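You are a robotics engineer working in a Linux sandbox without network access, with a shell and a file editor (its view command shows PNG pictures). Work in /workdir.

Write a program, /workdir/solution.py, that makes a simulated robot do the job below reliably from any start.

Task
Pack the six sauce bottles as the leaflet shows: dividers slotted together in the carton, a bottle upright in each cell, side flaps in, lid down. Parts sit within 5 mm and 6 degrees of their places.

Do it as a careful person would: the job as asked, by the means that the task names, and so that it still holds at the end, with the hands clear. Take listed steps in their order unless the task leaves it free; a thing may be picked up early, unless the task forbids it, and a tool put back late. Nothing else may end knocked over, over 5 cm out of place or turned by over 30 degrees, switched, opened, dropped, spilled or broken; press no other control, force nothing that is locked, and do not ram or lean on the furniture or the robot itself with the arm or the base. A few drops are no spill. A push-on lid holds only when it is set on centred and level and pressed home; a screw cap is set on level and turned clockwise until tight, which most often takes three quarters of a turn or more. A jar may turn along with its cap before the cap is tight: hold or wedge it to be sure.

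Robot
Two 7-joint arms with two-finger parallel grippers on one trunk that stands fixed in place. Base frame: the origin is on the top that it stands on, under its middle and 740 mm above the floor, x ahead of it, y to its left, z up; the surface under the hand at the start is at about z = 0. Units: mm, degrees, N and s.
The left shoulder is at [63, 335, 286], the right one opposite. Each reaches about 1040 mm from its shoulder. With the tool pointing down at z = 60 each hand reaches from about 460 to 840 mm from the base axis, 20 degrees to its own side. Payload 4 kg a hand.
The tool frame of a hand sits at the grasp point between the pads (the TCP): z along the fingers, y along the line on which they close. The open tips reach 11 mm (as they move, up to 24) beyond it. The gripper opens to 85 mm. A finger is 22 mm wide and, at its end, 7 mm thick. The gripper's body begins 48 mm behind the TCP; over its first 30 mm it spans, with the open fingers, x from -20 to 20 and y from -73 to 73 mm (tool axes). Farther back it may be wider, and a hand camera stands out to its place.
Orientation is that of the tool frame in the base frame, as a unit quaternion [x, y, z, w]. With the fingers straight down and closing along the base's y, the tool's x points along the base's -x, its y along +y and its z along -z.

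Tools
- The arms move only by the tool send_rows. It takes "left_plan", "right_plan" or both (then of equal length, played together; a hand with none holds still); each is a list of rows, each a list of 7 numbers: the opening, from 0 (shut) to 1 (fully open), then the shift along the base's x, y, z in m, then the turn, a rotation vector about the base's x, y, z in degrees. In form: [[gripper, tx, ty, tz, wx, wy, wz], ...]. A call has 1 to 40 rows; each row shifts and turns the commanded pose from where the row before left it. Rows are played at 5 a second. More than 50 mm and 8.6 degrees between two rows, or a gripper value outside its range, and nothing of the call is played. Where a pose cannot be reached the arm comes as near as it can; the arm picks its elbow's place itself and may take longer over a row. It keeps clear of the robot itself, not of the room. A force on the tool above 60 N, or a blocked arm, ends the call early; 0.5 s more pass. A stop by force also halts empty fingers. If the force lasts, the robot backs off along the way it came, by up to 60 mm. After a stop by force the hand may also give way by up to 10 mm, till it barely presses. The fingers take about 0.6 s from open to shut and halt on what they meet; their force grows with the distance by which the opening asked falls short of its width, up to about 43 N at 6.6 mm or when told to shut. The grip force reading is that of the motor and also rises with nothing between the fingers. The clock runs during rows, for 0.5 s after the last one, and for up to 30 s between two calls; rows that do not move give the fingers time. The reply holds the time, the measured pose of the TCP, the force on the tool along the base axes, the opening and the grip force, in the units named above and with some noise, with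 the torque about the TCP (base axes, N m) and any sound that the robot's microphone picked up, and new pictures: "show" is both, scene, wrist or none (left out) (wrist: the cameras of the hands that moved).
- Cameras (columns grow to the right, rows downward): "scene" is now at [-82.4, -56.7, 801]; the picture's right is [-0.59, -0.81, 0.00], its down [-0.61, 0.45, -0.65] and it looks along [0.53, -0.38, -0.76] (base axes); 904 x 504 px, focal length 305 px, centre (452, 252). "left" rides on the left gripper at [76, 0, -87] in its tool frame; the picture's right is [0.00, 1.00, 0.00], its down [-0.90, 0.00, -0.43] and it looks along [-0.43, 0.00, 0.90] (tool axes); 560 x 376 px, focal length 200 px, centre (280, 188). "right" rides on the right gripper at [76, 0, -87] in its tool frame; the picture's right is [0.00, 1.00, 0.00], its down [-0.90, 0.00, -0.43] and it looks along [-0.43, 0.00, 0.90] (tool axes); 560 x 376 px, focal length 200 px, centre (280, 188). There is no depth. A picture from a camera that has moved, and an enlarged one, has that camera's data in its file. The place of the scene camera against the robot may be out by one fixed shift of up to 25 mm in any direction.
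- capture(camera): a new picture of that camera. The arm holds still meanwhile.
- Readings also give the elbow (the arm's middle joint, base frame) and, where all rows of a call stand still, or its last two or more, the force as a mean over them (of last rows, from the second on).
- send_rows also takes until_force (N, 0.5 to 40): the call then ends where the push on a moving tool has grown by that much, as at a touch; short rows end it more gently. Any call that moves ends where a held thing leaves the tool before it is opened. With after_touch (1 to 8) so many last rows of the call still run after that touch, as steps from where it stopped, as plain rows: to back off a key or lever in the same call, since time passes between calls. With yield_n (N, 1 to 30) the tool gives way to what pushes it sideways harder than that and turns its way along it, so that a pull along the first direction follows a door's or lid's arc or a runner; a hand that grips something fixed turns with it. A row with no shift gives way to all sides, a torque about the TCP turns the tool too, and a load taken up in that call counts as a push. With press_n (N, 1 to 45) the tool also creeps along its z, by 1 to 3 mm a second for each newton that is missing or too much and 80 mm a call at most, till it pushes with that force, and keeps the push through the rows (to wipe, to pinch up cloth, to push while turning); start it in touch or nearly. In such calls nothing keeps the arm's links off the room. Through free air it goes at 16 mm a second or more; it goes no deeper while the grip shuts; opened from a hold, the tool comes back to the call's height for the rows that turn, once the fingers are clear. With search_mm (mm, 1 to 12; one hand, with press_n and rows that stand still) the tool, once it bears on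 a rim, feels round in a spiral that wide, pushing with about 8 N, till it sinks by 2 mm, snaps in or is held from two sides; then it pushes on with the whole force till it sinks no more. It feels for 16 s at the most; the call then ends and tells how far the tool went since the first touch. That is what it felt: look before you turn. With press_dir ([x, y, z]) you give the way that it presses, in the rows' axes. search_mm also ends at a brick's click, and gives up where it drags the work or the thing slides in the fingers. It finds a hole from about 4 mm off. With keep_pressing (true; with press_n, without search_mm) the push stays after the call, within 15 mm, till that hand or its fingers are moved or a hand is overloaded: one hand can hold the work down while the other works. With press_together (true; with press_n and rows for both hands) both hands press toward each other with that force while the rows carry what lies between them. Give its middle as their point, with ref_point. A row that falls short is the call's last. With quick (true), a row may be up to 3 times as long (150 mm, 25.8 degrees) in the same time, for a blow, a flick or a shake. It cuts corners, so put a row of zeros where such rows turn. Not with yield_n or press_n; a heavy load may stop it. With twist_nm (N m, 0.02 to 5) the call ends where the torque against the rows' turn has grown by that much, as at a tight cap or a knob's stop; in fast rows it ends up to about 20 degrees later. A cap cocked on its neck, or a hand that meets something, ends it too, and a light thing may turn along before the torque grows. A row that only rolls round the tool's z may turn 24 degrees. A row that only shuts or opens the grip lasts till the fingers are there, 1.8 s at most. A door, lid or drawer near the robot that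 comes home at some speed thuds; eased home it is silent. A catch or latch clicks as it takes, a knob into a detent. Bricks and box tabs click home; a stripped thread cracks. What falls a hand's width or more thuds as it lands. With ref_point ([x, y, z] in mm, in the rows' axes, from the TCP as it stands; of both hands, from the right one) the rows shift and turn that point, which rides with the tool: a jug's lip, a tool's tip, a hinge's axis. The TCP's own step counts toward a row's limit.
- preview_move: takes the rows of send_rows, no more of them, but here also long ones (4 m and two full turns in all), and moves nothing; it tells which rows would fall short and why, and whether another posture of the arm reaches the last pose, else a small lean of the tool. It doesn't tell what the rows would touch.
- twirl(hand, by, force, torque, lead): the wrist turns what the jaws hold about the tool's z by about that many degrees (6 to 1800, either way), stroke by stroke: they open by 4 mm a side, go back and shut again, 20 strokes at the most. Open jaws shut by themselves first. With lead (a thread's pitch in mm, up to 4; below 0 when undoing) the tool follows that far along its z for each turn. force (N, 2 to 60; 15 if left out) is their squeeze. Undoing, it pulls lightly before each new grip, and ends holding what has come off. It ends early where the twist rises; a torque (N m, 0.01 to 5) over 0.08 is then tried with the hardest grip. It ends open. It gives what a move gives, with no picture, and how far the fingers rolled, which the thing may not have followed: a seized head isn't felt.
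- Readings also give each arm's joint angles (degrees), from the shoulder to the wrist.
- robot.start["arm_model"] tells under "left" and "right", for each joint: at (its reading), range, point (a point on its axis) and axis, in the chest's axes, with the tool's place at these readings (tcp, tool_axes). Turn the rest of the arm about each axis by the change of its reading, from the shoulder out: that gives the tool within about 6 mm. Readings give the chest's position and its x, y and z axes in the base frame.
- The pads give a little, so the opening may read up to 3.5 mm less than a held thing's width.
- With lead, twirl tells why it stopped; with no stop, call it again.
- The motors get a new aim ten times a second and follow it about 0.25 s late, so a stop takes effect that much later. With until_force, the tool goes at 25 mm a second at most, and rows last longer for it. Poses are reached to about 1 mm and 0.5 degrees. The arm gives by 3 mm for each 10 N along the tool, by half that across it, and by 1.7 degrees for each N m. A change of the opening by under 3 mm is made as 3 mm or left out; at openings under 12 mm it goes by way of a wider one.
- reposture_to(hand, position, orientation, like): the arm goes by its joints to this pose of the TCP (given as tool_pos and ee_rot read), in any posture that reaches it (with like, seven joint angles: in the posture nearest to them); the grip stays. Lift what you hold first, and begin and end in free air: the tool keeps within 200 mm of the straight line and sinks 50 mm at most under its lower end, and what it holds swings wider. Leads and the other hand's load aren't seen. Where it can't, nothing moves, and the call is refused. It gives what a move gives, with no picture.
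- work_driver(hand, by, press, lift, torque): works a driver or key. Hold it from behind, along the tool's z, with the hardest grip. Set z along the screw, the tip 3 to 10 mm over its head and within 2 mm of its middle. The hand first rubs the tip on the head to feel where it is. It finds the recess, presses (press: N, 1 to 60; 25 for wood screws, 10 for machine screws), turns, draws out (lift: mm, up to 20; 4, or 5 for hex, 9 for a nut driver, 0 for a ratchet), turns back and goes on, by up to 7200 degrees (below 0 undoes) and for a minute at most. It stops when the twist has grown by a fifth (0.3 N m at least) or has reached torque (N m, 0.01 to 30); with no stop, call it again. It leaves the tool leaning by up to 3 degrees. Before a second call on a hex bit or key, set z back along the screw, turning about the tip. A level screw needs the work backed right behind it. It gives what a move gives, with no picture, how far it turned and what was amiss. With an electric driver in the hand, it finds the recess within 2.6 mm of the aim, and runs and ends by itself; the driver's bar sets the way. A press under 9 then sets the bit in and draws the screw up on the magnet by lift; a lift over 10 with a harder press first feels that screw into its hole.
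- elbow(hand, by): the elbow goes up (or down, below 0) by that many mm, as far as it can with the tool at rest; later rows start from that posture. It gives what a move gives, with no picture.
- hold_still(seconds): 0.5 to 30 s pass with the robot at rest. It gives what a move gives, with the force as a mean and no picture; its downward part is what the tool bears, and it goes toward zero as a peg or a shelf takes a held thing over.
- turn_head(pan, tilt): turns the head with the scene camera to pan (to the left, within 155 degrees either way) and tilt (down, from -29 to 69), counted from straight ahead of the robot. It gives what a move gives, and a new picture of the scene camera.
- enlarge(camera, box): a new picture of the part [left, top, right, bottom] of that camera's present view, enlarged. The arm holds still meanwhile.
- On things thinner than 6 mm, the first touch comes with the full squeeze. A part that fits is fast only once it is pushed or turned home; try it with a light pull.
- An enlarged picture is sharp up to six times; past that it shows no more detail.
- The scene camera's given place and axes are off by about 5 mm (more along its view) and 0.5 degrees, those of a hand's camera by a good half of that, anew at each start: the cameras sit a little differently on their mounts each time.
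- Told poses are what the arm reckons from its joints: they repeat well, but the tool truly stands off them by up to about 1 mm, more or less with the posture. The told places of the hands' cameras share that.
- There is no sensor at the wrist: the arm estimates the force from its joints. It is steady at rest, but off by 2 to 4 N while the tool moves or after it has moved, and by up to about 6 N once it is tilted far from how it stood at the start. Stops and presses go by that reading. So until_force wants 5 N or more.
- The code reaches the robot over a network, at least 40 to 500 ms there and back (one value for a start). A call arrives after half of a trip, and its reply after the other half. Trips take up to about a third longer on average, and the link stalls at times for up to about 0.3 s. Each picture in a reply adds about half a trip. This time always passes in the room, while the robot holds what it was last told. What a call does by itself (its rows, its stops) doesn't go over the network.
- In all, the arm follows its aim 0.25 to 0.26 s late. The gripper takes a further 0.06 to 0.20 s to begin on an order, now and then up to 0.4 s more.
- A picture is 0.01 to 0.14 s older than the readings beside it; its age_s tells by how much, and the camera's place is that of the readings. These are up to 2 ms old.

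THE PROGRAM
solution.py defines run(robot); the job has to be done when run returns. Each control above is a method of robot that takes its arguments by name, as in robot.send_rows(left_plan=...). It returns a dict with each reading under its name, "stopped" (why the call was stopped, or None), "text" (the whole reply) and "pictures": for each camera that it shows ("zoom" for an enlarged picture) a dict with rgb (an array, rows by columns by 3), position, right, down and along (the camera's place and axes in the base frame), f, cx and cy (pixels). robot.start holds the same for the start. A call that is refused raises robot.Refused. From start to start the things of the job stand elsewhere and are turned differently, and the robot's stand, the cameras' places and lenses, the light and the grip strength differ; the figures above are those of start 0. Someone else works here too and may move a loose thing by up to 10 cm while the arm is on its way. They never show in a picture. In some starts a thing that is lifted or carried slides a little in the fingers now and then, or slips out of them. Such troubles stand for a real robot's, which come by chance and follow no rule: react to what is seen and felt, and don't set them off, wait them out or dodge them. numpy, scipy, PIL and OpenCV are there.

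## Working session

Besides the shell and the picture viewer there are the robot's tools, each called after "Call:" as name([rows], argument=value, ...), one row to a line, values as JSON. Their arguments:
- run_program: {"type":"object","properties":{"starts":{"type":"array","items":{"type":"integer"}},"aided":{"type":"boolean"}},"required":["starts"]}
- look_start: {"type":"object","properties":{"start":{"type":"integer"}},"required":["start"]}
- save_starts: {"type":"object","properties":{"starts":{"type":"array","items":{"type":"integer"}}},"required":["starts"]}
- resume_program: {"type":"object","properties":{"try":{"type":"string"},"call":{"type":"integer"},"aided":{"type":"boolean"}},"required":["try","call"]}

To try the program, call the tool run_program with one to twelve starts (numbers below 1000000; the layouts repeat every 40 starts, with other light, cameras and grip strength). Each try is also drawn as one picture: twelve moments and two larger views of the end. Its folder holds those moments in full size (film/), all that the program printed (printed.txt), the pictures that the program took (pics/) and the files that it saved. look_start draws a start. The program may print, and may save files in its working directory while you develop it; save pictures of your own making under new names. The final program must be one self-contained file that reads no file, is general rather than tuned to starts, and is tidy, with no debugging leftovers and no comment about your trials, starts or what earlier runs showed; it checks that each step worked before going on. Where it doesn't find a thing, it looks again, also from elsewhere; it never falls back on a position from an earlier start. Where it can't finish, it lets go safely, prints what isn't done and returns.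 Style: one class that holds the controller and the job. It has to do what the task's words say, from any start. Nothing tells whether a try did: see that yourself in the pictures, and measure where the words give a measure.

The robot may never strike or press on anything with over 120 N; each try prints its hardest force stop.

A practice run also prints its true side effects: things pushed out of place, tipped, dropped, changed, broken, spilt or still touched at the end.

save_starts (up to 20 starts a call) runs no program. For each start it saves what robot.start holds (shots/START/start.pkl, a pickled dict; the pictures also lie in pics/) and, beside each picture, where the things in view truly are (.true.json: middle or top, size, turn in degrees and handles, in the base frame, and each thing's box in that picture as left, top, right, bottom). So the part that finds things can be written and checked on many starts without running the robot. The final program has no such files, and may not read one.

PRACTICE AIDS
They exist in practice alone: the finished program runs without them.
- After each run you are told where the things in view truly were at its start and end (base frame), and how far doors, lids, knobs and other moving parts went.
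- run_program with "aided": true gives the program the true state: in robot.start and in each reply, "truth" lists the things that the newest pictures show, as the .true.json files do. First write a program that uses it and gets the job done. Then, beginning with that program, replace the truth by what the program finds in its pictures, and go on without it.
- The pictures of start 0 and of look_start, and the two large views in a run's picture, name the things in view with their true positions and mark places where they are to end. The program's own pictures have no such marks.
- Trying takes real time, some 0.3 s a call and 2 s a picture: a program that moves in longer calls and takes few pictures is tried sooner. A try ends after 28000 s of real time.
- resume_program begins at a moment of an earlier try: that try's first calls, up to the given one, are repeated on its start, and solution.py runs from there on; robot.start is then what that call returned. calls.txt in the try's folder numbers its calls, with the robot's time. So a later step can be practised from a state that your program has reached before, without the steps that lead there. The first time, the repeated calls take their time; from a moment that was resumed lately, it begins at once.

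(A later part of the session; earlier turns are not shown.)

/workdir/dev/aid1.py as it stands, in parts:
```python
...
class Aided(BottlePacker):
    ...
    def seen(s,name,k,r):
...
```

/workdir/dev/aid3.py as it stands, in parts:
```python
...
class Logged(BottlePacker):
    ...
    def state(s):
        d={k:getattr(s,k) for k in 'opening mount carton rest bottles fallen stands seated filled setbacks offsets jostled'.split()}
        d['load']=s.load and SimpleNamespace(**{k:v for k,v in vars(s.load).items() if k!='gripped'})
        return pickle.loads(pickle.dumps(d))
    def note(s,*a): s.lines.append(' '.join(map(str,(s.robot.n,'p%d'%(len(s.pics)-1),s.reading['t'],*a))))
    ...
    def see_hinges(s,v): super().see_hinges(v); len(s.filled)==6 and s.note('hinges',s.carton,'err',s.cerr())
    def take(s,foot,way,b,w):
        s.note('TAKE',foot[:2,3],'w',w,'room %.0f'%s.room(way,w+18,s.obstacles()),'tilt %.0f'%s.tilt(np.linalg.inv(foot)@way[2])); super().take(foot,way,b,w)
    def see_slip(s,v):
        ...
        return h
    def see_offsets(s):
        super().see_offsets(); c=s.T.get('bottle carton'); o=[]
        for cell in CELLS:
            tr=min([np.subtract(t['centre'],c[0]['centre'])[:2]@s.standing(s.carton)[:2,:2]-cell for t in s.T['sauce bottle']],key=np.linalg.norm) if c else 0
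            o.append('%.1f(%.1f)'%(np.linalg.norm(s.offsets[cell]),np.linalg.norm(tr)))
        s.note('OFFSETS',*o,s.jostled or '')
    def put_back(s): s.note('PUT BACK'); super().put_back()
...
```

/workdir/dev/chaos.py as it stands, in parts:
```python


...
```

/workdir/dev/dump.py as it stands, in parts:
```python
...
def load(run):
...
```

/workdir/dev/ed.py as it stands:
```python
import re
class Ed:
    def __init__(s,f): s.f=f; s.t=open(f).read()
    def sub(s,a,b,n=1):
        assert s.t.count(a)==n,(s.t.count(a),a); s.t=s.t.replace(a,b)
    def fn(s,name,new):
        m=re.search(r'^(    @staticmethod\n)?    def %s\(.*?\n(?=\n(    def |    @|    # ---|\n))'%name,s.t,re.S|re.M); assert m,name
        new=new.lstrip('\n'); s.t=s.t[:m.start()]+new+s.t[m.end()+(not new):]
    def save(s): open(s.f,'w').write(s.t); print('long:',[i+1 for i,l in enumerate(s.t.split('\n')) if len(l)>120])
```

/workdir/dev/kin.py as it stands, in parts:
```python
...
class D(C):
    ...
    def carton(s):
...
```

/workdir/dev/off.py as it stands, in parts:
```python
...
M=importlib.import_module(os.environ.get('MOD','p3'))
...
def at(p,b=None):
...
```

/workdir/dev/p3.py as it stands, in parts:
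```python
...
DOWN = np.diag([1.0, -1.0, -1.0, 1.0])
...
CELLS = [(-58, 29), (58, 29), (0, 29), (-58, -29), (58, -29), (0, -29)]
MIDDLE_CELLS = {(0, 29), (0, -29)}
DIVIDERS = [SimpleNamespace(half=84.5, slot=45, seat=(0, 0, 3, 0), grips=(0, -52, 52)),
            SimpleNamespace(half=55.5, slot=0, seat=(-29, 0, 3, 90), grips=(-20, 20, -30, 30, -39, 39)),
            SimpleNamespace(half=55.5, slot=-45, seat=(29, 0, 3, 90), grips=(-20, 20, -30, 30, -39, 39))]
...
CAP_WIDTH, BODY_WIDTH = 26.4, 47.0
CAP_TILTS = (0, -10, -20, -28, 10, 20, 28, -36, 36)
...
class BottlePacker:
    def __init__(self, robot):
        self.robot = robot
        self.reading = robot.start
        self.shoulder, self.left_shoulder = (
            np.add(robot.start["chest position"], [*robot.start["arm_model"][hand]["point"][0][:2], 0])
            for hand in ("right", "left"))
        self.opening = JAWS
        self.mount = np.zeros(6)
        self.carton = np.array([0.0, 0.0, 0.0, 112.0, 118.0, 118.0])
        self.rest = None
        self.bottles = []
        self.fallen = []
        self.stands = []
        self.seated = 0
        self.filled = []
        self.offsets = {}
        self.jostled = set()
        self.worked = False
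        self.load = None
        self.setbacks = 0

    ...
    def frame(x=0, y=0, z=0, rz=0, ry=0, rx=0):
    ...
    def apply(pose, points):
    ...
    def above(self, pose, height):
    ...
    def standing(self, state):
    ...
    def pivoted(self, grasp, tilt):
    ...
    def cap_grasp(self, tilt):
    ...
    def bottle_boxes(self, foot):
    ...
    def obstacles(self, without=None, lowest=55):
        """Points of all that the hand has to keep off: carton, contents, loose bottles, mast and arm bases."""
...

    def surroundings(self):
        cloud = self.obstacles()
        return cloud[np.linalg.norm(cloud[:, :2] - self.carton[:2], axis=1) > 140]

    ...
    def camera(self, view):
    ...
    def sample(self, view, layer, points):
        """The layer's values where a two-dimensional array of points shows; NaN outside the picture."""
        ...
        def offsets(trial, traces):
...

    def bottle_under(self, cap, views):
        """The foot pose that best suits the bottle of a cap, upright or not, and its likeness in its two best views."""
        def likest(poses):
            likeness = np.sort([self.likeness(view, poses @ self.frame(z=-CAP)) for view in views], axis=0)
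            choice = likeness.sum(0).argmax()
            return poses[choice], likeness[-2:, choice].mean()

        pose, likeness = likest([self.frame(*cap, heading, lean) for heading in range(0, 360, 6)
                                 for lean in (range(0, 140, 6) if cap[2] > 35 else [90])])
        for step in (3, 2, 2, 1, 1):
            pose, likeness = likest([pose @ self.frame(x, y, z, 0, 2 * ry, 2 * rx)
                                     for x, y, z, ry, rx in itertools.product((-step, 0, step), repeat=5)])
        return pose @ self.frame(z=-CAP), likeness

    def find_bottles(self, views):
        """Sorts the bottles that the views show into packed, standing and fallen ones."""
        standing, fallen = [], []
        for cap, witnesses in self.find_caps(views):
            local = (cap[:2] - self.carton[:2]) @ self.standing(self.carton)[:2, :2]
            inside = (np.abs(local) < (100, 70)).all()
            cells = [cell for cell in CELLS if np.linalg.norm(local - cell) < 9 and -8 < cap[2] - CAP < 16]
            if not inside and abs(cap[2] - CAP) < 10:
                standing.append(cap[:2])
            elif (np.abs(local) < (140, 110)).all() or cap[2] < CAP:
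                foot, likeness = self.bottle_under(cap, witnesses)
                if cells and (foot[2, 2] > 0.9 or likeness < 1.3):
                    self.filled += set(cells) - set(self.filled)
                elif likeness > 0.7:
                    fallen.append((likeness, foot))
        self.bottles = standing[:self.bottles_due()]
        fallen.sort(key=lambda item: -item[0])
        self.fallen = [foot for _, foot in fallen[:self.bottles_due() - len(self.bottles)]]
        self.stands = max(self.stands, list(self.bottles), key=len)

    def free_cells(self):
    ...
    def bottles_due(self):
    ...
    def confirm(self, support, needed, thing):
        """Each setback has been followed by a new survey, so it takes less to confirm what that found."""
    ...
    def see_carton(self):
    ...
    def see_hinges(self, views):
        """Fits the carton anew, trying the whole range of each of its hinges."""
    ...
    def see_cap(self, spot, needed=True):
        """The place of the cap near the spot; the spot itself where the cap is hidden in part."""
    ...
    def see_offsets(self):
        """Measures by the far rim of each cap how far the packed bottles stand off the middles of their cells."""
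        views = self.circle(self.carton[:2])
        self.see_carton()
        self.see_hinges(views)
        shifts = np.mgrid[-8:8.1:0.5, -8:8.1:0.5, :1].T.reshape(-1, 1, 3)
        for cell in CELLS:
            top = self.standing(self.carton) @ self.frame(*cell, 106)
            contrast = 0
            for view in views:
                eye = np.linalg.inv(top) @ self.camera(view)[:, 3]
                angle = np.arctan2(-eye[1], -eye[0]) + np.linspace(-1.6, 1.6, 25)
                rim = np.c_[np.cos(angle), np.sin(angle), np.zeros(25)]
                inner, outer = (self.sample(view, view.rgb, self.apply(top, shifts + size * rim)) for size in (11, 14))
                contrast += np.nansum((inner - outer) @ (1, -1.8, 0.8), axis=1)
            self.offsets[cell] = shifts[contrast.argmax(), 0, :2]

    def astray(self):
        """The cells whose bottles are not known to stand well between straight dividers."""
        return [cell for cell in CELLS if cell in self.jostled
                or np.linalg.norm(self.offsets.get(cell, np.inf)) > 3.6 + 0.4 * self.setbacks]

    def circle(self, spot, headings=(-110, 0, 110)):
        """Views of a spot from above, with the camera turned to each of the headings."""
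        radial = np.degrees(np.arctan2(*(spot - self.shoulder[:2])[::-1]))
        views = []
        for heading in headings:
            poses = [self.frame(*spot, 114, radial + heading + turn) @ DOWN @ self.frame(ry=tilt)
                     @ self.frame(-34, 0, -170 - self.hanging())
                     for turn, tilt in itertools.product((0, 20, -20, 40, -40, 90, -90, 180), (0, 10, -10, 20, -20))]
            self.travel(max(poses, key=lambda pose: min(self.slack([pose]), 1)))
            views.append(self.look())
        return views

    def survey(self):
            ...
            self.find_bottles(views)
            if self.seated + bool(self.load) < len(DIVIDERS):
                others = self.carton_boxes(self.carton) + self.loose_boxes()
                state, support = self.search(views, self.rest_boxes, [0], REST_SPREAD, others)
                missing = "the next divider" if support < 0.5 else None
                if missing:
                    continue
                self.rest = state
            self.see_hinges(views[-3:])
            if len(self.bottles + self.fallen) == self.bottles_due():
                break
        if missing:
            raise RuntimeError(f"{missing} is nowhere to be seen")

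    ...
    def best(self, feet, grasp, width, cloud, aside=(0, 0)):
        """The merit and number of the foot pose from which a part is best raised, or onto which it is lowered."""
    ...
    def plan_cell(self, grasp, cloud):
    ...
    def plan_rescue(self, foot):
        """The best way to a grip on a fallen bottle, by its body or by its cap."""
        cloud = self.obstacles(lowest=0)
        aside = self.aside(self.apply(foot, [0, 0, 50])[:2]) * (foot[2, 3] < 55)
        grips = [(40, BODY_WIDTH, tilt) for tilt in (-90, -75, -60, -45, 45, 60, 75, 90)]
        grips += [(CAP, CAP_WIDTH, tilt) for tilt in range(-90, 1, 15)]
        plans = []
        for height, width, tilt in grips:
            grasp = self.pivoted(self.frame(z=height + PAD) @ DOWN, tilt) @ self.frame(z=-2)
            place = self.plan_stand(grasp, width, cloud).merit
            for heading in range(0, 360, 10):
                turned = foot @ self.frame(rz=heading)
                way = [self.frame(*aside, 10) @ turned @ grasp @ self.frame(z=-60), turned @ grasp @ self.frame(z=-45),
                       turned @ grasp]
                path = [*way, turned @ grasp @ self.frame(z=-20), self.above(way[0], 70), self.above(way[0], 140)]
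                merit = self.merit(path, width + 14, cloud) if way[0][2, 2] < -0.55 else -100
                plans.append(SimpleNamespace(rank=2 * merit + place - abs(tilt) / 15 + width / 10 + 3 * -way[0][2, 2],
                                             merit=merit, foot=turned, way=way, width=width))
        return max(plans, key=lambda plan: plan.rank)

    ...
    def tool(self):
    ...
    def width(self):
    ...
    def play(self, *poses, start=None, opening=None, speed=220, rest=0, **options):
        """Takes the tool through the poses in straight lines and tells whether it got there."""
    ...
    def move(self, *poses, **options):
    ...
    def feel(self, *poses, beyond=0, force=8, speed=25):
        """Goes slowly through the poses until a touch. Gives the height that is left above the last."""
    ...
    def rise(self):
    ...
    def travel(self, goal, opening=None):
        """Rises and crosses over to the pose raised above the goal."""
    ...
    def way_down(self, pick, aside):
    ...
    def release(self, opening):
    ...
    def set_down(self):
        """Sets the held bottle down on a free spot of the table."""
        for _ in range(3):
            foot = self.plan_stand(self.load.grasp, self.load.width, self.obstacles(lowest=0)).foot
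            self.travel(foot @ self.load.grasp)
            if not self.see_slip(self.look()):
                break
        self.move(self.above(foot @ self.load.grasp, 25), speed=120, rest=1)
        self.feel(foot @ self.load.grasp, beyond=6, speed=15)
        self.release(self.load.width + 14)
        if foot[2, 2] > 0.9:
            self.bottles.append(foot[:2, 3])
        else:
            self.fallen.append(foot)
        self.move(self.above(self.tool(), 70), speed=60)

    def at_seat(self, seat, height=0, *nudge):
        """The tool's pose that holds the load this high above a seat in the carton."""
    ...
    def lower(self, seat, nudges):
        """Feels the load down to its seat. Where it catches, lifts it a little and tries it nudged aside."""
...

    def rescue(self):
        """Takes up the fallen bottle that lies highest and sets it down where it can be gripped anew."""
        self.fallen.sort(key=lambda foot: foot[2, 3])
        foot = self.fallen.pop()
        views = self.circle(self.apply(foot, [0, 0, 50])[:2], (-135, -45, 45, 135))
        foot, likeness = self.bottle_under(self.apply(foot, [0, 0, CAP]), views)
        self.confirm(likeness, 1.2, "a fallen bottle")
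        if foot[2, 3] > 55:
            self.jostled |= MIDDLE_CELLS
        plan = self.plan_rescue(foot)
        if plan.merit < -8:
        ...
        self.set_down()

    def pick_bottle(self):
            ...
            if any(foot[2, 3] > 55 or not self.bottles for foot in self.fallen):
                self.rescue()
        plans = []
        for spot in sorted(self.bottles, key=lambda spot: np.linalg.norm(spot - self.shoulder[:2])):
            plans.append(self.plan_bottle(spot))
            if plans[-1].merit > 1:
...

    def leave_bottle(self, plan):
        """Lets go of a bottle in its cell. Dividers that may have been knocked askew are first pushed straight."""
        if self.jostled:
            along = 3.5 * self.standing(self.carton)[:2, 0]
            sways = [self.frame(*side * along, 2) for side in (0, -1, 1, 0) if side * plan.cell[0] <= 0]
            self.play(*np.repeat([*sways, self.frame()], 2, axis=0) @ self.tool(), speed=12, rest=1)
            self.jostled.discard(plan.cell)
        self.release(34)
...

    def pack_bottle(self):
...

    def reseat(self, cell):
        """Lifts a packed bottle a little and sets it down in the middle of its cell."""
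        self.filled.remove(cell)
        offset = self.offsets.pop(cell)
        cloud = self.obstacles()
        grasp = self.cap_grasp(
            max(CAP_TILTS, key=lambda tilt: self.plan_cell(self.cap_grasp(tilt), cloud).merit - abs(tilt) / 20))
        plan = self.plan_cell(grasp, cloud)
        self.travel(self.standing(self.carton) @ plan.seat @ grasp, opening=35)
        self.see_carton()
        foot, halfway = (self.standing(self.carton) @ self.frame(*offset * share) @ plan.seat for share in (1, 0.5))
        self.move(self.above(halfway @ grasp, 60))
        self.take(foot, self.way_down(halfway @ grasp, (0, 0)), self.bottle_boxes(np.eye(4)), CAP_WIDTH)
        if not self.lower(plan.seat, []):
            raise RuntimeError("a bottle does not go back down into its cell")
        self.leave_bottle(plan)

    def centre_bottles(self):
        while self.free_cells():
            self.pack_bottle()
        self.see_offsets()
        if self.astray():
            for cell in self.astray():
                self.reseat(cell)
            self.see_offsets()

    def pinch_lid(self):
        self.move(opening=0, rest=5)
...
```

View /workdir/dev/o.png

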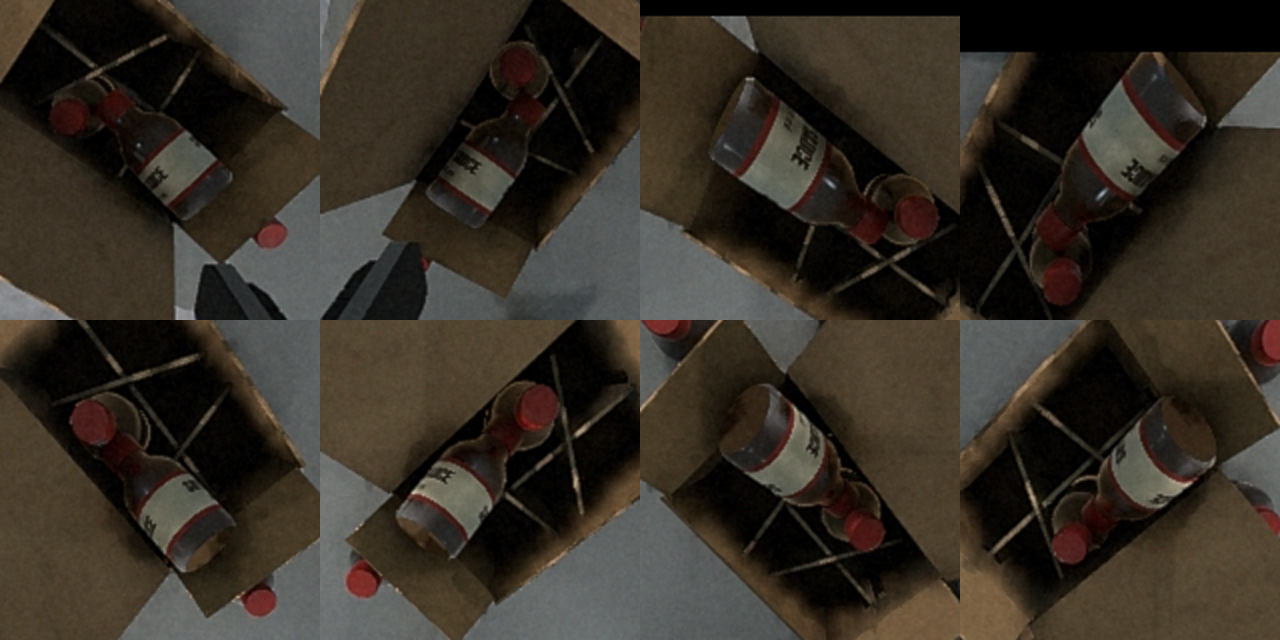

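```bash
cd /workdir; python - <<'E'
import json,glob,numpy as np
rows=[]
for d in sorted(glob.glob('shots/*'),key=lambda s:int(s.split('/')[1])):
    T={}
    for f in glob.glob(d+'/**/*.true.json',recursive=True):
        j=json.load(open(f)); j=j if isinstance(j,list) else j.get('things',j)
        for t in j: T.setdefault(t['name'],[]).append(t)
    if 'leaflet' in T:
        t=T['leaflet'][0]; rows.append((int(d.split('/')[1]),*t['centre'][:2],t['yaw'])); size=t['size']
print(size,len(rows)); print(' | '.join('%d: %d %d %d'%r for r in rows))
E
cd dev; cat > t4.py <<'E'
import pickle,glob,itertools,numpy as np
from off import at,M
def skews(a,views):
    out=[]
    for d in M.DIVIDERS[1:]:
        trials=list(itertools.product(np.arange(-30,30.1,1),np.arange(-2,2.1,1)))
        along=np.r_[-52:-8:2,10:53:2]
        tops=np.array([a.standing(a.carton)@a.frame(*d.seat)@a.frame(0,s,84,k) for k,s in trials])
        c=0
        for v in views:
            l,m,r=(np.log(a.sample(v,v.rgb[...,1],(np.c_[along,along*0+y,along*0,along*0+1]@np.swapaxes(tops[:,:3],1,2)))) for y in (-3.5,0,3.5))
            c=c+np.nansum((m-np.maximum(l,r)).clip(-.1,.4),axis=1)
        out.append((trials[c.argmax()][0],round(float(c.max()/len(along)/len(views)),2)))
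    return out
for f in sorted(glob.glob('../runs/02[5-8]_*/data.pkl')):
    P,L=pickle.load(open(f,'rb')); o=[]
    for i in range(2,len(P)):
        ks=[p['kind'] for p in P[i-2:i+2]]
        circ=all(k in('see_offsets/circle','survey/circle') for k in ks[:3]) and ks[-1]!=ks[0]
        if P[i]['state']['seated']==3 and circ:
            vs=[at(p)[1] for p in P[i-2:i+1]]; a=at(P[min(i+1,len(P)-1)])[0]
            T=P[i]['T']; c=T['bottle carton'][0]
            tr=sorted((round((np.subtract(t['centre'],c['centre'])[:2]@a.standing(a.carton)[:2,0])),(t['yaw']-c['yaw']+45)%90-45) for t in T['short divider'])
            o.append('n%d '%len(a.filled)+' '.join('%d(%.2f)'%s for s in skews(a,vs))+' true '+' '.join('%d'%t[1] for t in tr))
    if o: print(f.split('/')[2],' | '.join(o))
E
OMP_NUM_THREADS=1 python t4.py
```

```text
[420.0, 193.0, 265.0] 28
0: 98 -732 105 | 2: 22 -629 92 | 3: -4 -733 96 | 5: 93 -681 77 | 7: 34 -632 85 | 8: 65 -712 103 | 13: 120 -713 77 | 15: 406 -632 144 | 16: 94 -674 99 | 17: -2 -647 96 | 20: 23 -624 87 | 22: 89 -683 73 | 23: 1 -635 78 | 24: 37 -664 104 | 25: -31 -655 108 | 27: 5 -667 98 | 28: -30 -635 92 | 29: 53 -761 98 | 30: 46 -707 83 | 31: 36 -628 97 | 32: 2 -677 98 | 33: 62 -648 79 | 34: 422 -616 147 | 35: 63 -675 83 | 36: 52 -645 83 | 37: 74 -638 97 | 38: 71 -651 89 | 39: 87 -653 107
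025_start123 n2 0(0.38) 0(0.33) true 0 0 | n2 0(0.38) -1(0.31) true 0 0 | n2 0(0.38) -1(0.30) true 0 0 | n2 0(0.38) -1(0.32) true 0 0 | n2 0(0.38) -1(0.32) true 0 0 | n2 0(0.38) -1(0.31) true 0 0 | n2 0(0.38) -1(0.30) true 0 0 | n2 0(0.38) -1(0.32) true 0 0
025_start137 n3 0(0.33) -1(0.31) true 0 -1
025_start154 n5 0(0.32) 4(0.28) true 0 3
026_start151 n3 0(0.28) 0(0.40) true 1 0
027_start145 n1 1(0.00) -1(0.34) true -14 -2
028_start201 n1 1(0.34) 0(0.38) true 0 0 | n4 1(0.29) 0(0.32) true 0 0 | n6 0(0.25) -1(0.28) true 0 0
028_start206 n1 8(0.18) -27(0.29) true 9 -27 | n1 8(0.18) -27(0.29) true 9 -27 | n1 8(0.20) -26(0.29) true 9 -25 | n1 12(0.18) -24(0.33) true 12 -24 | n1 13(0.19) -24(0.32) true 13 -24
028_start211 n1 1(0.34) 0(0.38) true 1 0 | n4 1(0.27) 0(0.29) true 1 0 | n6 1(0.22) 0(0.26) true 0 0
028_start212 n1 2(0.26) 12(0.07) true 1 13 | n4 6(0.27) 10(0.05) true 6 13 | n6 2(0.12) 8(0.15) true 3 9 | n6 0(0.09) 5(0.14) true 1 6
028_start214 n1 0(0.33) 0(0.31) true 0 0 | n4 0(0.25) 0(0.26) true 0 0 | n6 0(0.19) 0(0.19) true 0 1
```

```bash
cd /workdir/dev; cat > t4.py <<'E'
import pickle,glob,itertools,numpy as np,time
from off import at,M
CAP=93
def under(self,caps,views):
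    def likest(poses):
        likeness = np.sort([self.likeness(view, poses @ self.frame(z=-CAP)) for view in views], axis=0)
        choice = likeness.sum(0).argmax()
        return poses[choice], likeness[:, choice]
    def refined(pose):
        for step in (3,2,2,1,1):
            pose,l=likest(pose@steps[step])
        return pose,l
    steps={s:np.array([self.frame(x, y, z, 0, 2 * ry, 2 * rx) for x, y, z, ry, rx in itertools.product((-s, 0, s), repeat=5)]) for s in (1,2,3)}
    turns=np.array([self.frame(0,0,0,h,l) for h in range(0,360,10) for l in range(0,141,10)])
    starts=sorted((likest(self.frame(*c)@turns) for c in caps),key=lambda s:s[1].sum())[-10:]
    fits=sorted((refined(p) for p,_ in starts),key=lambda s:-s[1].sum())
    return fits
def reds(self,centre,views):
    grid=np.mgrid[-81:82:9,-81:82:9,14:170:9].reshape(3,19,-1).T+[*centre[:2],0]
    red=sum(np.nan_to_num(self.sample(v,v.red.clip(0,.7),grid)) for v in views)
    return grid.reshape(-1,3)[np.argsort(red,axis=None)[-150:]]
for f in sorted(glob.glob('../runs/02[5-8]_*/data.pkl')):
    P,L=pickle.load(open(f,'rb'))
    for i in range(3,len(P)):
        if all(p['kind']=='rescue/circle' for p in P[i-3:i+1]):
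            vs=[at(p)[1] for p in P[i-3:i+1]]; a=at(P[i])[0]; c=np.mean([v.pose[:3,3] for v in vs],0); t=time.time()
            fits=under(a,reds(a,c,vs),vs); o=[]; seen=[]
            for p,l in fits:
                m=a.apply(p,[0,0,-41])
                if any(np.linalg.norm(m-s)<8 for s in seen): continue
                seen.append(m); T=min(P[i]['T']['sauce bottle'],key=lambda t:np.linalg.norm(t['centre']-m))
                o.append('%.2f/%.2f err %s tilt %.0f/%d'%(l.mean(),l[-2:].mean(),(T['centre']-m).round().astype(int),np.degrees(np.arccos(p[2,2])),T['tilt']))
            print(f.split('/')[2],i,'%.0fs'%(time.time()-t),' | '.join(o[:2]))
E
OMP_NUM_THREADS=1 python t4.py
```

```text
026_start151 22 4s 1.52/1.57 err [1 3 0] tilt 86/90
027_start145 12 4s 1.62/1.75 err [ 0 -1  1] tilt 68/67 | 1.27/1.33 err [-1  1 -9] tilt 62/67
028_start201 79 4s 1.60/1.63 err [1 2 1] tilt 86/90
028_start201 84 4s 1.56/1.60 err [2 0 0] tilt 86/90 | 1.30/1.40 err [  2   0 -14] tilt 86/90
028_start206 49 4s 1.64/1.70 err [1 0 1] tilt 122/119 | 1.18/1.23 err [ 18  47 -33] tilt 66/17
028_start206 62 4s 1.49/1.60 err [0 4 4] tilt 110/119 | 1.35/1.40 err [ 1  8 -5] tilt 106/119
028_start206 75 4s 1.63/1.72 err [-2  1  2] tilt 122/121 | 1.18/1.20 err [ 18  41 -18] tilt 63/16
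028_start206 88 4s 1.25/1.34 err [1 5 0] tilt 116/124 | 1.06/1.10 err [ 1 21 -8] tilt 76/124
028_start206 101 4s 1.32/1.44 err [ 0  1 -3] tilt 124/123 | 1.04/1.16 err [ 3 23 -2] tilt 68/123
028_start212 62 4s 1.46/1.64 err [ 0 -1  0] tilt 62/60 | 1.22/1.44 err [-1  0  9] tilt 68/60
028_start212 95 4s 1.16/1.20 err [ 20 -15 -12] tilt 40/0 | 1.08/1.16 err [ 20 -15  -2] tilt 46/0
028_start214 88 4s 1.19/1.29 err [-1  0 -2] tilt 88/90 | 1.05/1.10 err [ -2   0 -14] tilt 86/90
028_start214 98 4s 1.40/1.42 err [ 1  1 -3] tilt 88/90 | 1.24/1.31 err [  0   0 -17] tilt 90/90
```

```bash
cd /workdir; grep -v "search\|hinges" runs/028_start212/log.txt | cut -c1-175 | sed -n 13,52p
```

```text
171 p46 379.1 hover 8.2 inhand [-0.3  0.5 -2.9] tilt 0
181 p49 399.6 TAKE [ 247.4 -392. ] w 26.4 room 13 tilt -10
188 p49 411.2 DROP [ 290.7 -545.1  359.2]
188 p49 411.2 set down [ 290.7 -545.1  359.2] [-0.8  1.5 -9.9] inhand [ 0.2  0.2 -0.3] tilt 1
189 p49 411.2 !! send_rows  thud  [290.8, -545.1, 359.1] [-33.5, 7.1, 13.8, 90.2, -3.6, 92.3, -13.0]
189 p49 412.8 TROUBLE let go
216 p58 472.2 SURVEY cerr [-0.3  0.2  0.3] bottles [[262, -298], [345, -308], [483, -435], [372, -141]] 1 FALLEN [([297.0, -553.0, 90.0], [-0.78, 0.41, 0.47])]
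228 p62 512.3 RESCUE [ 256.6 -531.1  114.1] [-7.8  4.2  4.7] like 1.64 err [ 0.4 -0.9 -1.1] merit 7.5 rank 26.1 toolz [  0.2  -0.4 -10. ] cpu 3
231 p62 533.7 TAKE [ 296.9 -553. ] w 47.0 room 7 tilt 60
241 p63 554.9 set down [ 429.4 -275.2   48.1] [-1.5 -8.6 -5. ] inhand [ 1.  -0.1 -1. ] tilt 2
249 p65 572.0 TAKE [ 263.2 -299. ] w 26.4 room 30 tilt -10
259 p67 587.3 hover 5.2 inhand [-0.6  0.3 -0.3] tilt 1
259 p67 587.3 SLIP seen 2 -1 inhand [ 1.   0.3 -1.3] tilt 1
261 p67 591.8 feel 83.7 [1.3 0.1] inhand [ 0.8  0.2 -0.7] tilt 3
267 p69 597.4 hover 5.2 inhand [ 1.2  0.1 -0.3] tilt 3
269 p69 601.9 feel 83.8 [ 0.3 -0.2] inhand [ 1.3  0.3 -0.8] tilt 3
271 p69 604.1 feel 83.8 [0.1 0.1] inhand [ 0.4 -0.  -0.8] tilt 3
282 p72 621.9 TAKE [ 345. -309.] w 26.4 room 30 tilt 0
292 p74 637.0 hover 8.2 inhand [-0.2 -0.1 -0.2] tilt 0
303 p77 658.8 TAKE [ 372.9 -140.8] w 26.4 room 30 tilt 0
313 p79 674.3 hover 5.0 inhand [ 0.4  0.4 -0.6] tilt 1
324 p82 695.8 TAKE [ 426.4 -289.2] w 26.4 room 30 tilt -28
331 p82 707.9 DROP [ 223.7 -530.6  356.3]
331 p82 707.9 set down [ 223.7 -530.6  356.3] [-3.2  3.4 -8.8] inhand [ 0.2  0.5 -1.8] tilt 0
332 p82 707.9 !! send_rows  thud  [223.8, -530.6, 356.3] [-40.0, 13.0, 11.9, 89.2, 0.2, 105.7, 6.2]
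332 p82 709.5 TROUBLE let go
359 p91 769.9 SURVEY cerr [ 0.  -0.1  0.3] bottles [[484, -435]] 4 FALLEN [([229.0, -523.0, 79.0], [-0.12, 0.57, 0.81])]
371 p95 811.0 RESCUE [ 222.2 -492.9  123.6] [-1.2  5.5  8.3] like 1.29 err [ 1.8 -0.1 -1.6] merit 8.1 rank 27.3 toolz [-1.6  1.5 -9.8] cpu 2
374 p95 824.5 TAKE [ 228.3 -521.3] w 26.4 room 7 tilt -45
382 p96 841.5 SLIP seen 0 2 inhand [-0.2  0.5  0.2] tilt 1
384 p96 847.5 set down [ 364.2 -134.2  104.3] [ 5.4 -4.6 -7. ] inhand [-0.1  0.1  0.2] tilt 1
392 p98 863.4 TAKE [ 370.6 -141.3] w 26.4 room 30 tilt -28
402 p100 878.5 hover 4.9 inhand [ 0.5  0.6 -0.6] tilt 0
413 p103 901.4 TAKE [ 485.1 -436.2] w 26.4 room 30 tilt -28
423 p105 915.1 see_carton change [-1.2  1.7  1.  -1.2  8.8  0. ] err [-2.   2.1  0.6 -0.4  9.8 10.2] 0.87
423 p105 915.1 hover 4.8 inhand [-0.3 -0.1  0.1] tilt 1
439 p110 956.3 OFFSETS 2.5(2.3) 1.6(0.9) 4.9(4.8) 1.1(1.7) 1.8(2.6) 1.0(0.8) {(0, 29), (0, -29)}
443 p111 968.0 TAKE [ 221.2 -560.1] w 26.4 room 6 tilt 0
456 p113 990.8 TAKE [ 282.9 -555. ] w 26.4 room 4 tilt 0
475 p118 1030.3 OFFSETS 2.5(2.3) 1.0(0.9) 1.0(1.8) 2.1(1.8) 2.2(1.8) 1.1(1.6) 
```

```bash
cd /workdir/dev && cp p3.py p3_flex.py && python - <<'E'
from ed import Ed
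e=Ed('p3.py')
e.sub("MIDDLE_CELLS = {(0, 29), (0, -29)}\n","")
e.sub("self.jostled = set()","self.skews = {}")
e.fn('bottle_under','''
    def bottle_under(self, caps, views):
        """The likeliest foot pose of a bottle with its cap near one of the places, and its likeness in two views."""
        def likest(poses):
            likeness = np.sort([self.likeness(view, poses) for view in views], axis=0)
            ends = poses[:, 2] @ [[0, 0], [0, 0], [0, CAP], [1, 1]]
            afloat = (ends.max(1) < 55) * np.abs(ends - BODY_WIDTH / 2).sum(1)
            scores = likeness.mean(0) - afloat / 80
            choice = scores.argmax()
            return SimpleNamespace(score=scores[choice], foot=poses[choice], likeness=likeness[-2:, choice].mean())

        turns = [self.frame(0, 0, 0, heading, lean) for heading in range(0, 360, 8) for lean in range(0, 150, 9)]
        turns = turns @ self.frame(z=-CAP)
        fits = sorted((likest(self.frame(*cap) @ turns) for cap in caps), key=lambda fit: fit.score)[-10:]
        for step in (3, 3, 2, 2, 1, 1):
            moves = [self.frame(x, y, z + 60, 0, 1.5 * ry, 1.5 * rx)
                     for x, y, z, ry, rx in itertools.product((-step, 0, step), repeat=5)] @ self.frame(z=-60)
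            fits = [likest(fit.foot @ moves) for fit in fits]
        fit = max(fits, key=lambda fit: fit.score)
        return fit.foot, fit.likeness

    def bottle_near(self, cap, views):
        """Like bottle_under, but also tries the reddest places round the cap, save those of upright bottles."""
        grid = np.mgrid[-99:100:9, -99:100:9, 14:170:9].reshape(3, 23, -1).T + [*cap[:2], 0]
        red = sum(np.nan_to_num(self.sample(view, view.red.clip(0, 0.7), grid)) for view in views)
        packed = [self.apply(self.standing(self.carton), [*cell, 0])[:2] for cell in self.filled]
        for spot in self.bottles + packed:
            red[np.linalg.norm(grid - [*spot, CAP], axis=-1) < 22] = 0
        return self.bottle_under([cap, *grid.reshape(-1, 3)[np.argsort(red, axis=None)[-120:]]], views)
''')
e.sub("self.bottle_under(cap, witnesses)","self.bottle_under([cap], witnesses)")
e.fn('see_offsets','''
    def skew(self, views, index):
        """By how much the light top edge of a seated divider is turned from its place."""
        trials = list(itertools.product(range(-32, 33), range(-2, 3)))
        tops = [self.frame(*DIVIDERS[index].seat) @ self.frame(0, shift, 84, turn) for turn, shift in trials]
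        tops = np.swapaxes((self.standing(self.carton) @ tops)[:, :3], 1, 2)
        lines = [[(x, y, 0, 1) for x in range(-52, 53, 2) if abs(x) > 8] @ tops for y in (-3.5, 0, 3.5)]
        contrast = 0
        for view in views:
            left, edge, right = (np.log(self.sample(view, view.rgb[..., 1], line)) for line in lines)
            contrast += np.nansum((edge - np.maximum(left, right)).clip(-0.1, 0.4), axis=1)
        return trials[contrast.argmax()][0]

    def offset(self, views, cell):
        """How far the far rim of its cap shows a packed bottle to stand off the middle of its cell."""
        shifts = np.mgrid[-8:8.1:0.5, -8:8.1:0.5, :1].T.reshape(-1, 1, 3)
        top = self.standing(self.carton) @ self.frame(*cell, 106)
        contrast = 0
        for view in views:
            eye = np.linalg.inv(top) @ self.camera(view)[:, 3]
            angle = np.arctan2(-eye[1], -eye[0]) + np.linspace(-1.6, 1.6, 25)
            rim = np.c_[np.cos(angle), np.sin(angle), np.zeros(25)]
            inner, outer = (self.sample(view, view.rgb, self.apply(top, shifts + size * rim)) for size in (11, 14))
            contrast += np.nansum((inner - outer) @ (1, -1.8, 0.8), axis=1)
        return shifts[contrast.argmax(), 0, :2]

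    def see_contents(self):
        views = self.circle(self.carton[:2])
        self.see_carton()
        self.see_hinges(views)
        self.skews = {index: self.skew(views, index) for index in (1, 2)}
        self.offsets = {cell: self.offset(views, cell) for cell in self.filled}

    def narrowed(self):
        """The middle cells into which a short divider is turned too far."""
        return [(0, 29 if skew * DIVIDERS[index].seat[0] > 0 else -29)
                for index, skew in self.skews.items() if abs(skew) > 3 + 0.4 * self.setbacks]
''')
e.sub("if cell in self.jostled\n","if cell in self.narrowed()\n")
e.sub('''        views = []
        for azimuths, turn, out''','''        views, self.skews = [], {}
        for azimuths, turn, out''')
e.sub('''            self.see_hinges(views[-3:])
''','''            self.see_hinges(views[-3:])
            if self.seated == len(DIVIDERS) and not self.fallen and len(self.bottles) < self.bottles_due():
                foot, likeness = self.bottle_near([*self.carton[:2], 120], views[-3:])
                self.fallen = [foot] if likeness > 1.25 and foot[2, 2] < 0.97 else []
''')
e.sub('''    def surroundings(self):
''','''    def fenced(self):
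        """All obstacles down to the table, and two walls that bound the sector in which the job's things stand."""
        things = np.array([self.carton[:2], self.tool()[:2, 3], *self.stands]) - self.shoulder[:2]
        azimuths = np.degrees(np.arctan2(things[:, 1], things[:, 0]))
        walls = [(self.frame(*self.shoulder[:2], 140, azimuth) @ self.frame(350, aside), (350, 1, 140))
                 for azimuth, aside in ((azimuths.min(), -130), (azimuths.max(), 130))]
        return np.concatenate([self.obstacles(lowest=0), self.cloud(walls, 25)])

    def surroundings(self):
''')
e.sub("        cloud = self.obstacles(lowest=0)\n","        cloud = self.fenced()\n")
e.sub("self.load.width, self.obstacles(lowest=0))","self.load.width, self.fenced())")
e.sub('''        foot, likeness = self.bottle_under(self.apply(foot, [0, 0, CAP]), views)
        self.confirm(likeness, 1.2, "a fallen bottle")
        if foot[2, 3] > 55:
            self.jostled |= MIDDLE_CELLS
''','''        foot, likeness = self.bottle_near(self.apply(foot, [0, 0, CAP]), views)
        self.confirm(likeness, 1.05, "a fallen bottle")
''')
e.sub('''                self.rescue()
''','''                self.rescue()
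        if not self.skews:
            self.straighten_dividers()
''')
e.sub('''    def rescue(self):
''','''    def straighten(self, index):
        """Pinches a short divider that stands askew and turns it back. Tells whether the hand had room for that."""
        seat = self.frame(*DIVIDERS[index].seat)
        skewed = seat @ self.frame(rz=self.skews[index])
        cloud = self.obstacles(lowest=88)
        grasps = [self.frame(rz=flip) @ self.pivoted(self.frame(offset, 0, 99) @ DOWN, tilt)
                  for tilt in (0, -8, 8, -16, 16, -24, 24) for offset in (-39, 39, -30, 30) for flip in (0, 180)]
        merits = [min(self.best([self.standing(self.carton) @ skewed], grasp, 12, cloud)[0], 4) for grasp in grasps]
        if max(merits) < -2:
            return False
        grasp = grasps[np.argmax(merits)]
        self.travel(self.standing(self.carton) @ skewed @ grasp, opening=12)
        self.see_carton()
        pinch, straight = self.standing(self.carton) @ [skewed, seat] @ grasp
        self.move(self.above(pinch, 45), rest=1)
        if self.feel(pinch) < 5:
            self.move(opening=0, rest=4)
            self.play(straight, speed=8, rest=3)
            self.release(9)
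        self.move(self.above(self.tool(), 45), speed=40)
        return True

    def straighten_dividers(self):
        for _ in range(4):
            self.see_contents()
            if not sum(self.straighten(index) for index, skew in self.skews.items() if abs(skew) > 2):
                break

    def rescue(self):
''')
e.fn('leave_bottle','''
    def leave_bottle(self, plan):
        self.release(34)
        self.rise()
        self.see_cap((self.standing(self.carton) @ plan.seat)[:2, 3])
        self.filled.append(plan.cell)
''')
e.sub("                self.jostled |= MIDDLE_CELLS\n","                self.skews = {}\n")
e.fn('take','''
    def grip(self, foot, way, boxes, width):
        """Follows the way to a part, grips it and checks the grip; failing that, goes back."""
        self.move(*way[:2], speed=60)
        arrived = self.feel(way[2]) <= 4
        opening = self.opening
        if arrived:
            self.move(opening=0, rest=4)
        if not 0.6 * width < self.width() < width + 2:
            self.move(opening=opening, rest=3)
            self.move(way[1], way[0], speed=60)
            raise RuntimeError("the fingers missed a part" if arrived else "the fingers met something above a part")
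        grasp = np.linalg.inv(foot) @ self.tool()
        grasp = self.frame(grasp[0, 3], 0, grasp[2, 3]) @ DOWN @ self.frame(ry=self.tilt(grasp))
        self.load = SimpleNamespace(grasp=grasp, boxes=boxes, width=width, way=way[:2], pick=self.tool())

    def take(self, foot, way, boxes, width):
        self.grip(foot, way, boxes, width)
        self.move(way[1], way[0], speed=60)
''')
e.fn('reseat','''
    def reseat(self, cell):
        """Moves a packed bottle to the middle of its cell. Out of a narrowed cell it is taken and packed anew."""
        self.filled.remove(cell)
        offset = self.offsets.pop(cell)
        cloud = self.obstacles()
        grasp = self.cap_grasp(
            max(CAP_TILTS, key=lambda tilt: self.plan_cell(self.cap_grasp(tilt), cloud).merit - abs(tilt) / 20))
        plan = self.plan_cell(grasp, cloud)
        self.travel(self.standing(self.carton) @ plan.seat @ grasp, opening=34)
        self.see_carton()
        foot, halfway = (self.standing(self.carton) @ self.frame(*shift) @ plan.seat
                         for shift in (offset, np.clip(offset / 2, -1.5, 1.5)))
        self.move(self.above(halfway @ grasp, 60))
        self.grip(foot, self.way_down(halfway @ grasp, (0, 0)), self.bottle_boxes(np.eye(4)), CAP_WIDTH)
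        self.move(self.at_seat(plan.seat, 4), speed=15, rest=2)
        if cell in self.narrowed():
            self.move(self.at_seat(plan.seat, 120), speed=50)
            self.set_down()
            self.skews = {}
            self.pack_bottle()
        else:
            self.lower(plan.seat, [])
            self.leave_bottle(plan)
''')
e.fn('centre_bottles','''
    def centre_bottles(self):
        while self.free_cells():
            self.pack_bottle()
        self.see_contents()
        for _ in range(4):
            if self.astray():
                self.reseat(self.astray()[0])
                self.see_contents()
''')
e.save()
e=Ed('aid3.py')
e.sub("offsets jostled'","offsets skews worked'")
e.sub("def see_offsets(s):\n        super().see_offsets();","def see_contents(s):\n        super().see_contents();")
e.sub("        for cell in CELLS:\n            tr=","        for cell in s.filled:\n            tr=")
e.sub("s.jostled or '')","list(s.skews.values()),sorted((t['yaw']-c[0]['yaw']+45)%90-45 for t in s.T['short divider']) if c else '')\n    def straighten(s,i): r=super().straighten(i); s.note('STRAIGHTEN',i,s.skews[i],r); return r")
e.sub("def take(s,foot","def grip(s,foot"); e.sub("super().take(foot","super().grip(foot")
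e.save()
E
grep -n "jostled\|see_offsets\|MIDDLE_" p3.py; cat > t4.py <<'E'
import pickle,glob,itertools,numpy as np,time
from off import at,M
for f in sorted(glob.glob('../runs/0[2-9][0-9]_*/data.pkl')):
    if f<'../runs/025': continue
    P,L=pickle.load(open(f,'rb'))
    for i in range(3,len(P)):
        if all(p['kind']=='rescue/circle' for p in P[i-3:i+1]):
            vs=[at(p)[1] for p in P[i-3:i+1]]; a=at(P[i])[0]; c=np.mean([v.pose[:3,3] for v in vs],0); t=time.time()
            p,l=a.bottle_near([*c[:2],120],vs)
            m=a.apply(p,[0,0,52]); T=min(P[i]['T']['sauce bottle'],key=lambda t:np.linalg.norm(t['centre']-m))
            pl=a.plan_rescue(p) if a.stands else None
            print(f.split('/')[2],i,'%.0fs'%(time.time()-t),'%.2f err %s tilt %.0f/%d'%(l,(T['centre']-m).round().astype(int),np.degrees(np.arccos(p[2,2])),T['tilt']),pl and (round(pl.merit),round(pl.rank),pl.width))
E
OMP_NUM_THREADS=1 python t4.py
```

```text
long: []
long: [10, 25, 27, 29, 35, 44, 46, 49, 53, 57, 60, 64, 76, 78, 81, 91]
026_start151 22 6s 1.56 err [1 2 0] tilt 88/90 (8, 28, 47.0)
027_start145 12 7s 1.75 err [-1 -1  1] tilt 69/67 (8, 22, 47.0)
028_start201 79 6s 1.63 err [1 1 1] tilt 89/90 (8, 18, 47.0)
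028_start201 84 6s 1.62 err [ 1  0 -1] tilt 89/90 (8, 27, 47.0)
028_start206 49 7s 1.70 err [1 0 1] tilt 120/119 (6, 12, 47.0)
028_start206 62 7s 1.59 err [ 0  6 -1] tilt 109/119 (3, 14, 47.0)
028_start206 75 7s 1.69 err [0 2 2] tilt 120/121 (6, 12, 47.0)
028_start206 88 7s 1.10 err [ 1 21 -7] tilt 75/124 (8, 25, 26.4)
028_start206 101 7s 1.09 err [ 1 21 -8] tilt 74/123 (8, 26, 26.4)
028_start212 62 7s 1.64 err [ 1 -1 -1] tilt 62/60 (8, 26, 26.4)
028_start212 95 7s 1.18 err [ 18 -13  -4] tilt 38/0 (-5, 3, 26.4)
028_start214 88 7s 1.27 err [-1  0  0] tilt 90/90 (-3, 4, 47.0)
028_start214 98 6s 1.42 err [0 0 1] tilt 90/90 (8, 27, 47.0)
```

```bash
cd /workdir/dev && python - <<'E'
from ed import Ed
e=Ed('p3.py')
e.sub("red[np.linalg.norm(grid - [*spot, CAP], axis=-1) < 22] = 0","red[np.linalg.norm(grid - [*spot, CAP + 6], axis=-1) < 17] = 0")
e.sub("[-120:]","[-160:]")
e.save()
s=open('t4.py').read()
s=s.replace("c=np.mean([v.pose[:3,3] for v in vs],0)","T=max(P[i]['T']['sauce bottle'],key=lambda t:t['tilt']); c=np.add(T['centre'],(20,-20,0))")
s=s.replace("pl=a.plan_rescue(p) if a.stands else None","pl=None")
open('t4.py','w').write(s)
E
OMP_NUM_THREADS=1 python t4.py; python dump.py 028_start212 2 92 93 94 95
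```

```text
long: []
026_start151 22 6s 1.56 err [ 1  2 -1] tilt 88/90 None
027_start145 12 6s 1.75 err [-1 -1  1] tilt 69/67 None
028_start201 79 6s 1.63 err [1 1 0] tilt 89/90 None
028_start201 84 6s 1.62 err [1 0 1] tilt 89/90 None
028_start206 49 6s 1.70 err [1 0 2] tilt 120/119 None
028_start206 62 6s 1.61 err [0 5 1] tilt 108/119 None
028_start206 75 6s 1.73 err [0 1 0] tilt 123/121 None
028_start206 88 6s 1.05 err [  7  50 -30] tilt 75/12 None
028_start206 101 6s 1.46 err [0 1 1] tilt 124/123 None
028_start212 62 6s 1.64 err [0 0 0] tilt 63/60 None
028_start212 95 6s 1.28 err [ 1  0 -2] tilt 35/34 None
028_start214 88 6s 1.45 err [-1  1  0] tilt 90/90 None
028_start214 98 6s 1.42 err [0 1 1] tilt 90/90 None
```

View /workdir/dev/o.png

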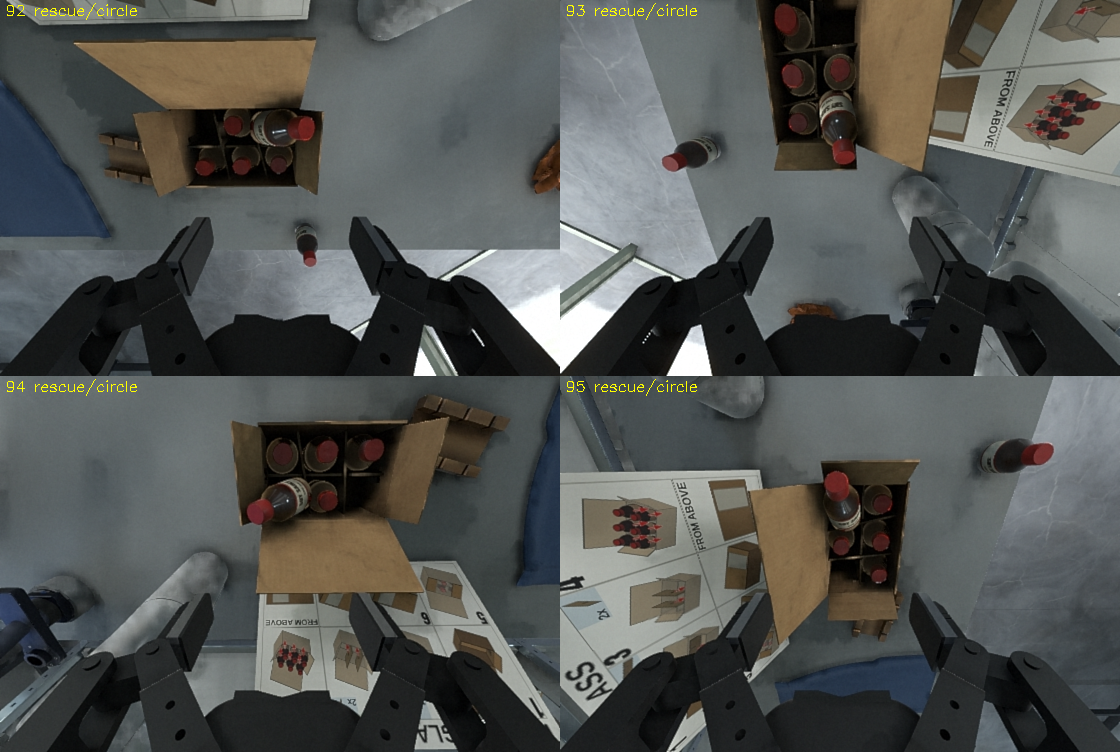

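```bash
cd /workdir/dev && sed -i 's/self.confirm(likeness, 1.05,/self.confirm(likeness, 1.2,/' p3.py && cat p3.py aid3.py chaos.py > ../solution.py && python -m pyflakes p3.py 2>&1 | head; python -c "import ast;ast.parse(open('../solution.py').read())"
```

```text
python3.13: No module named pyflakes
```

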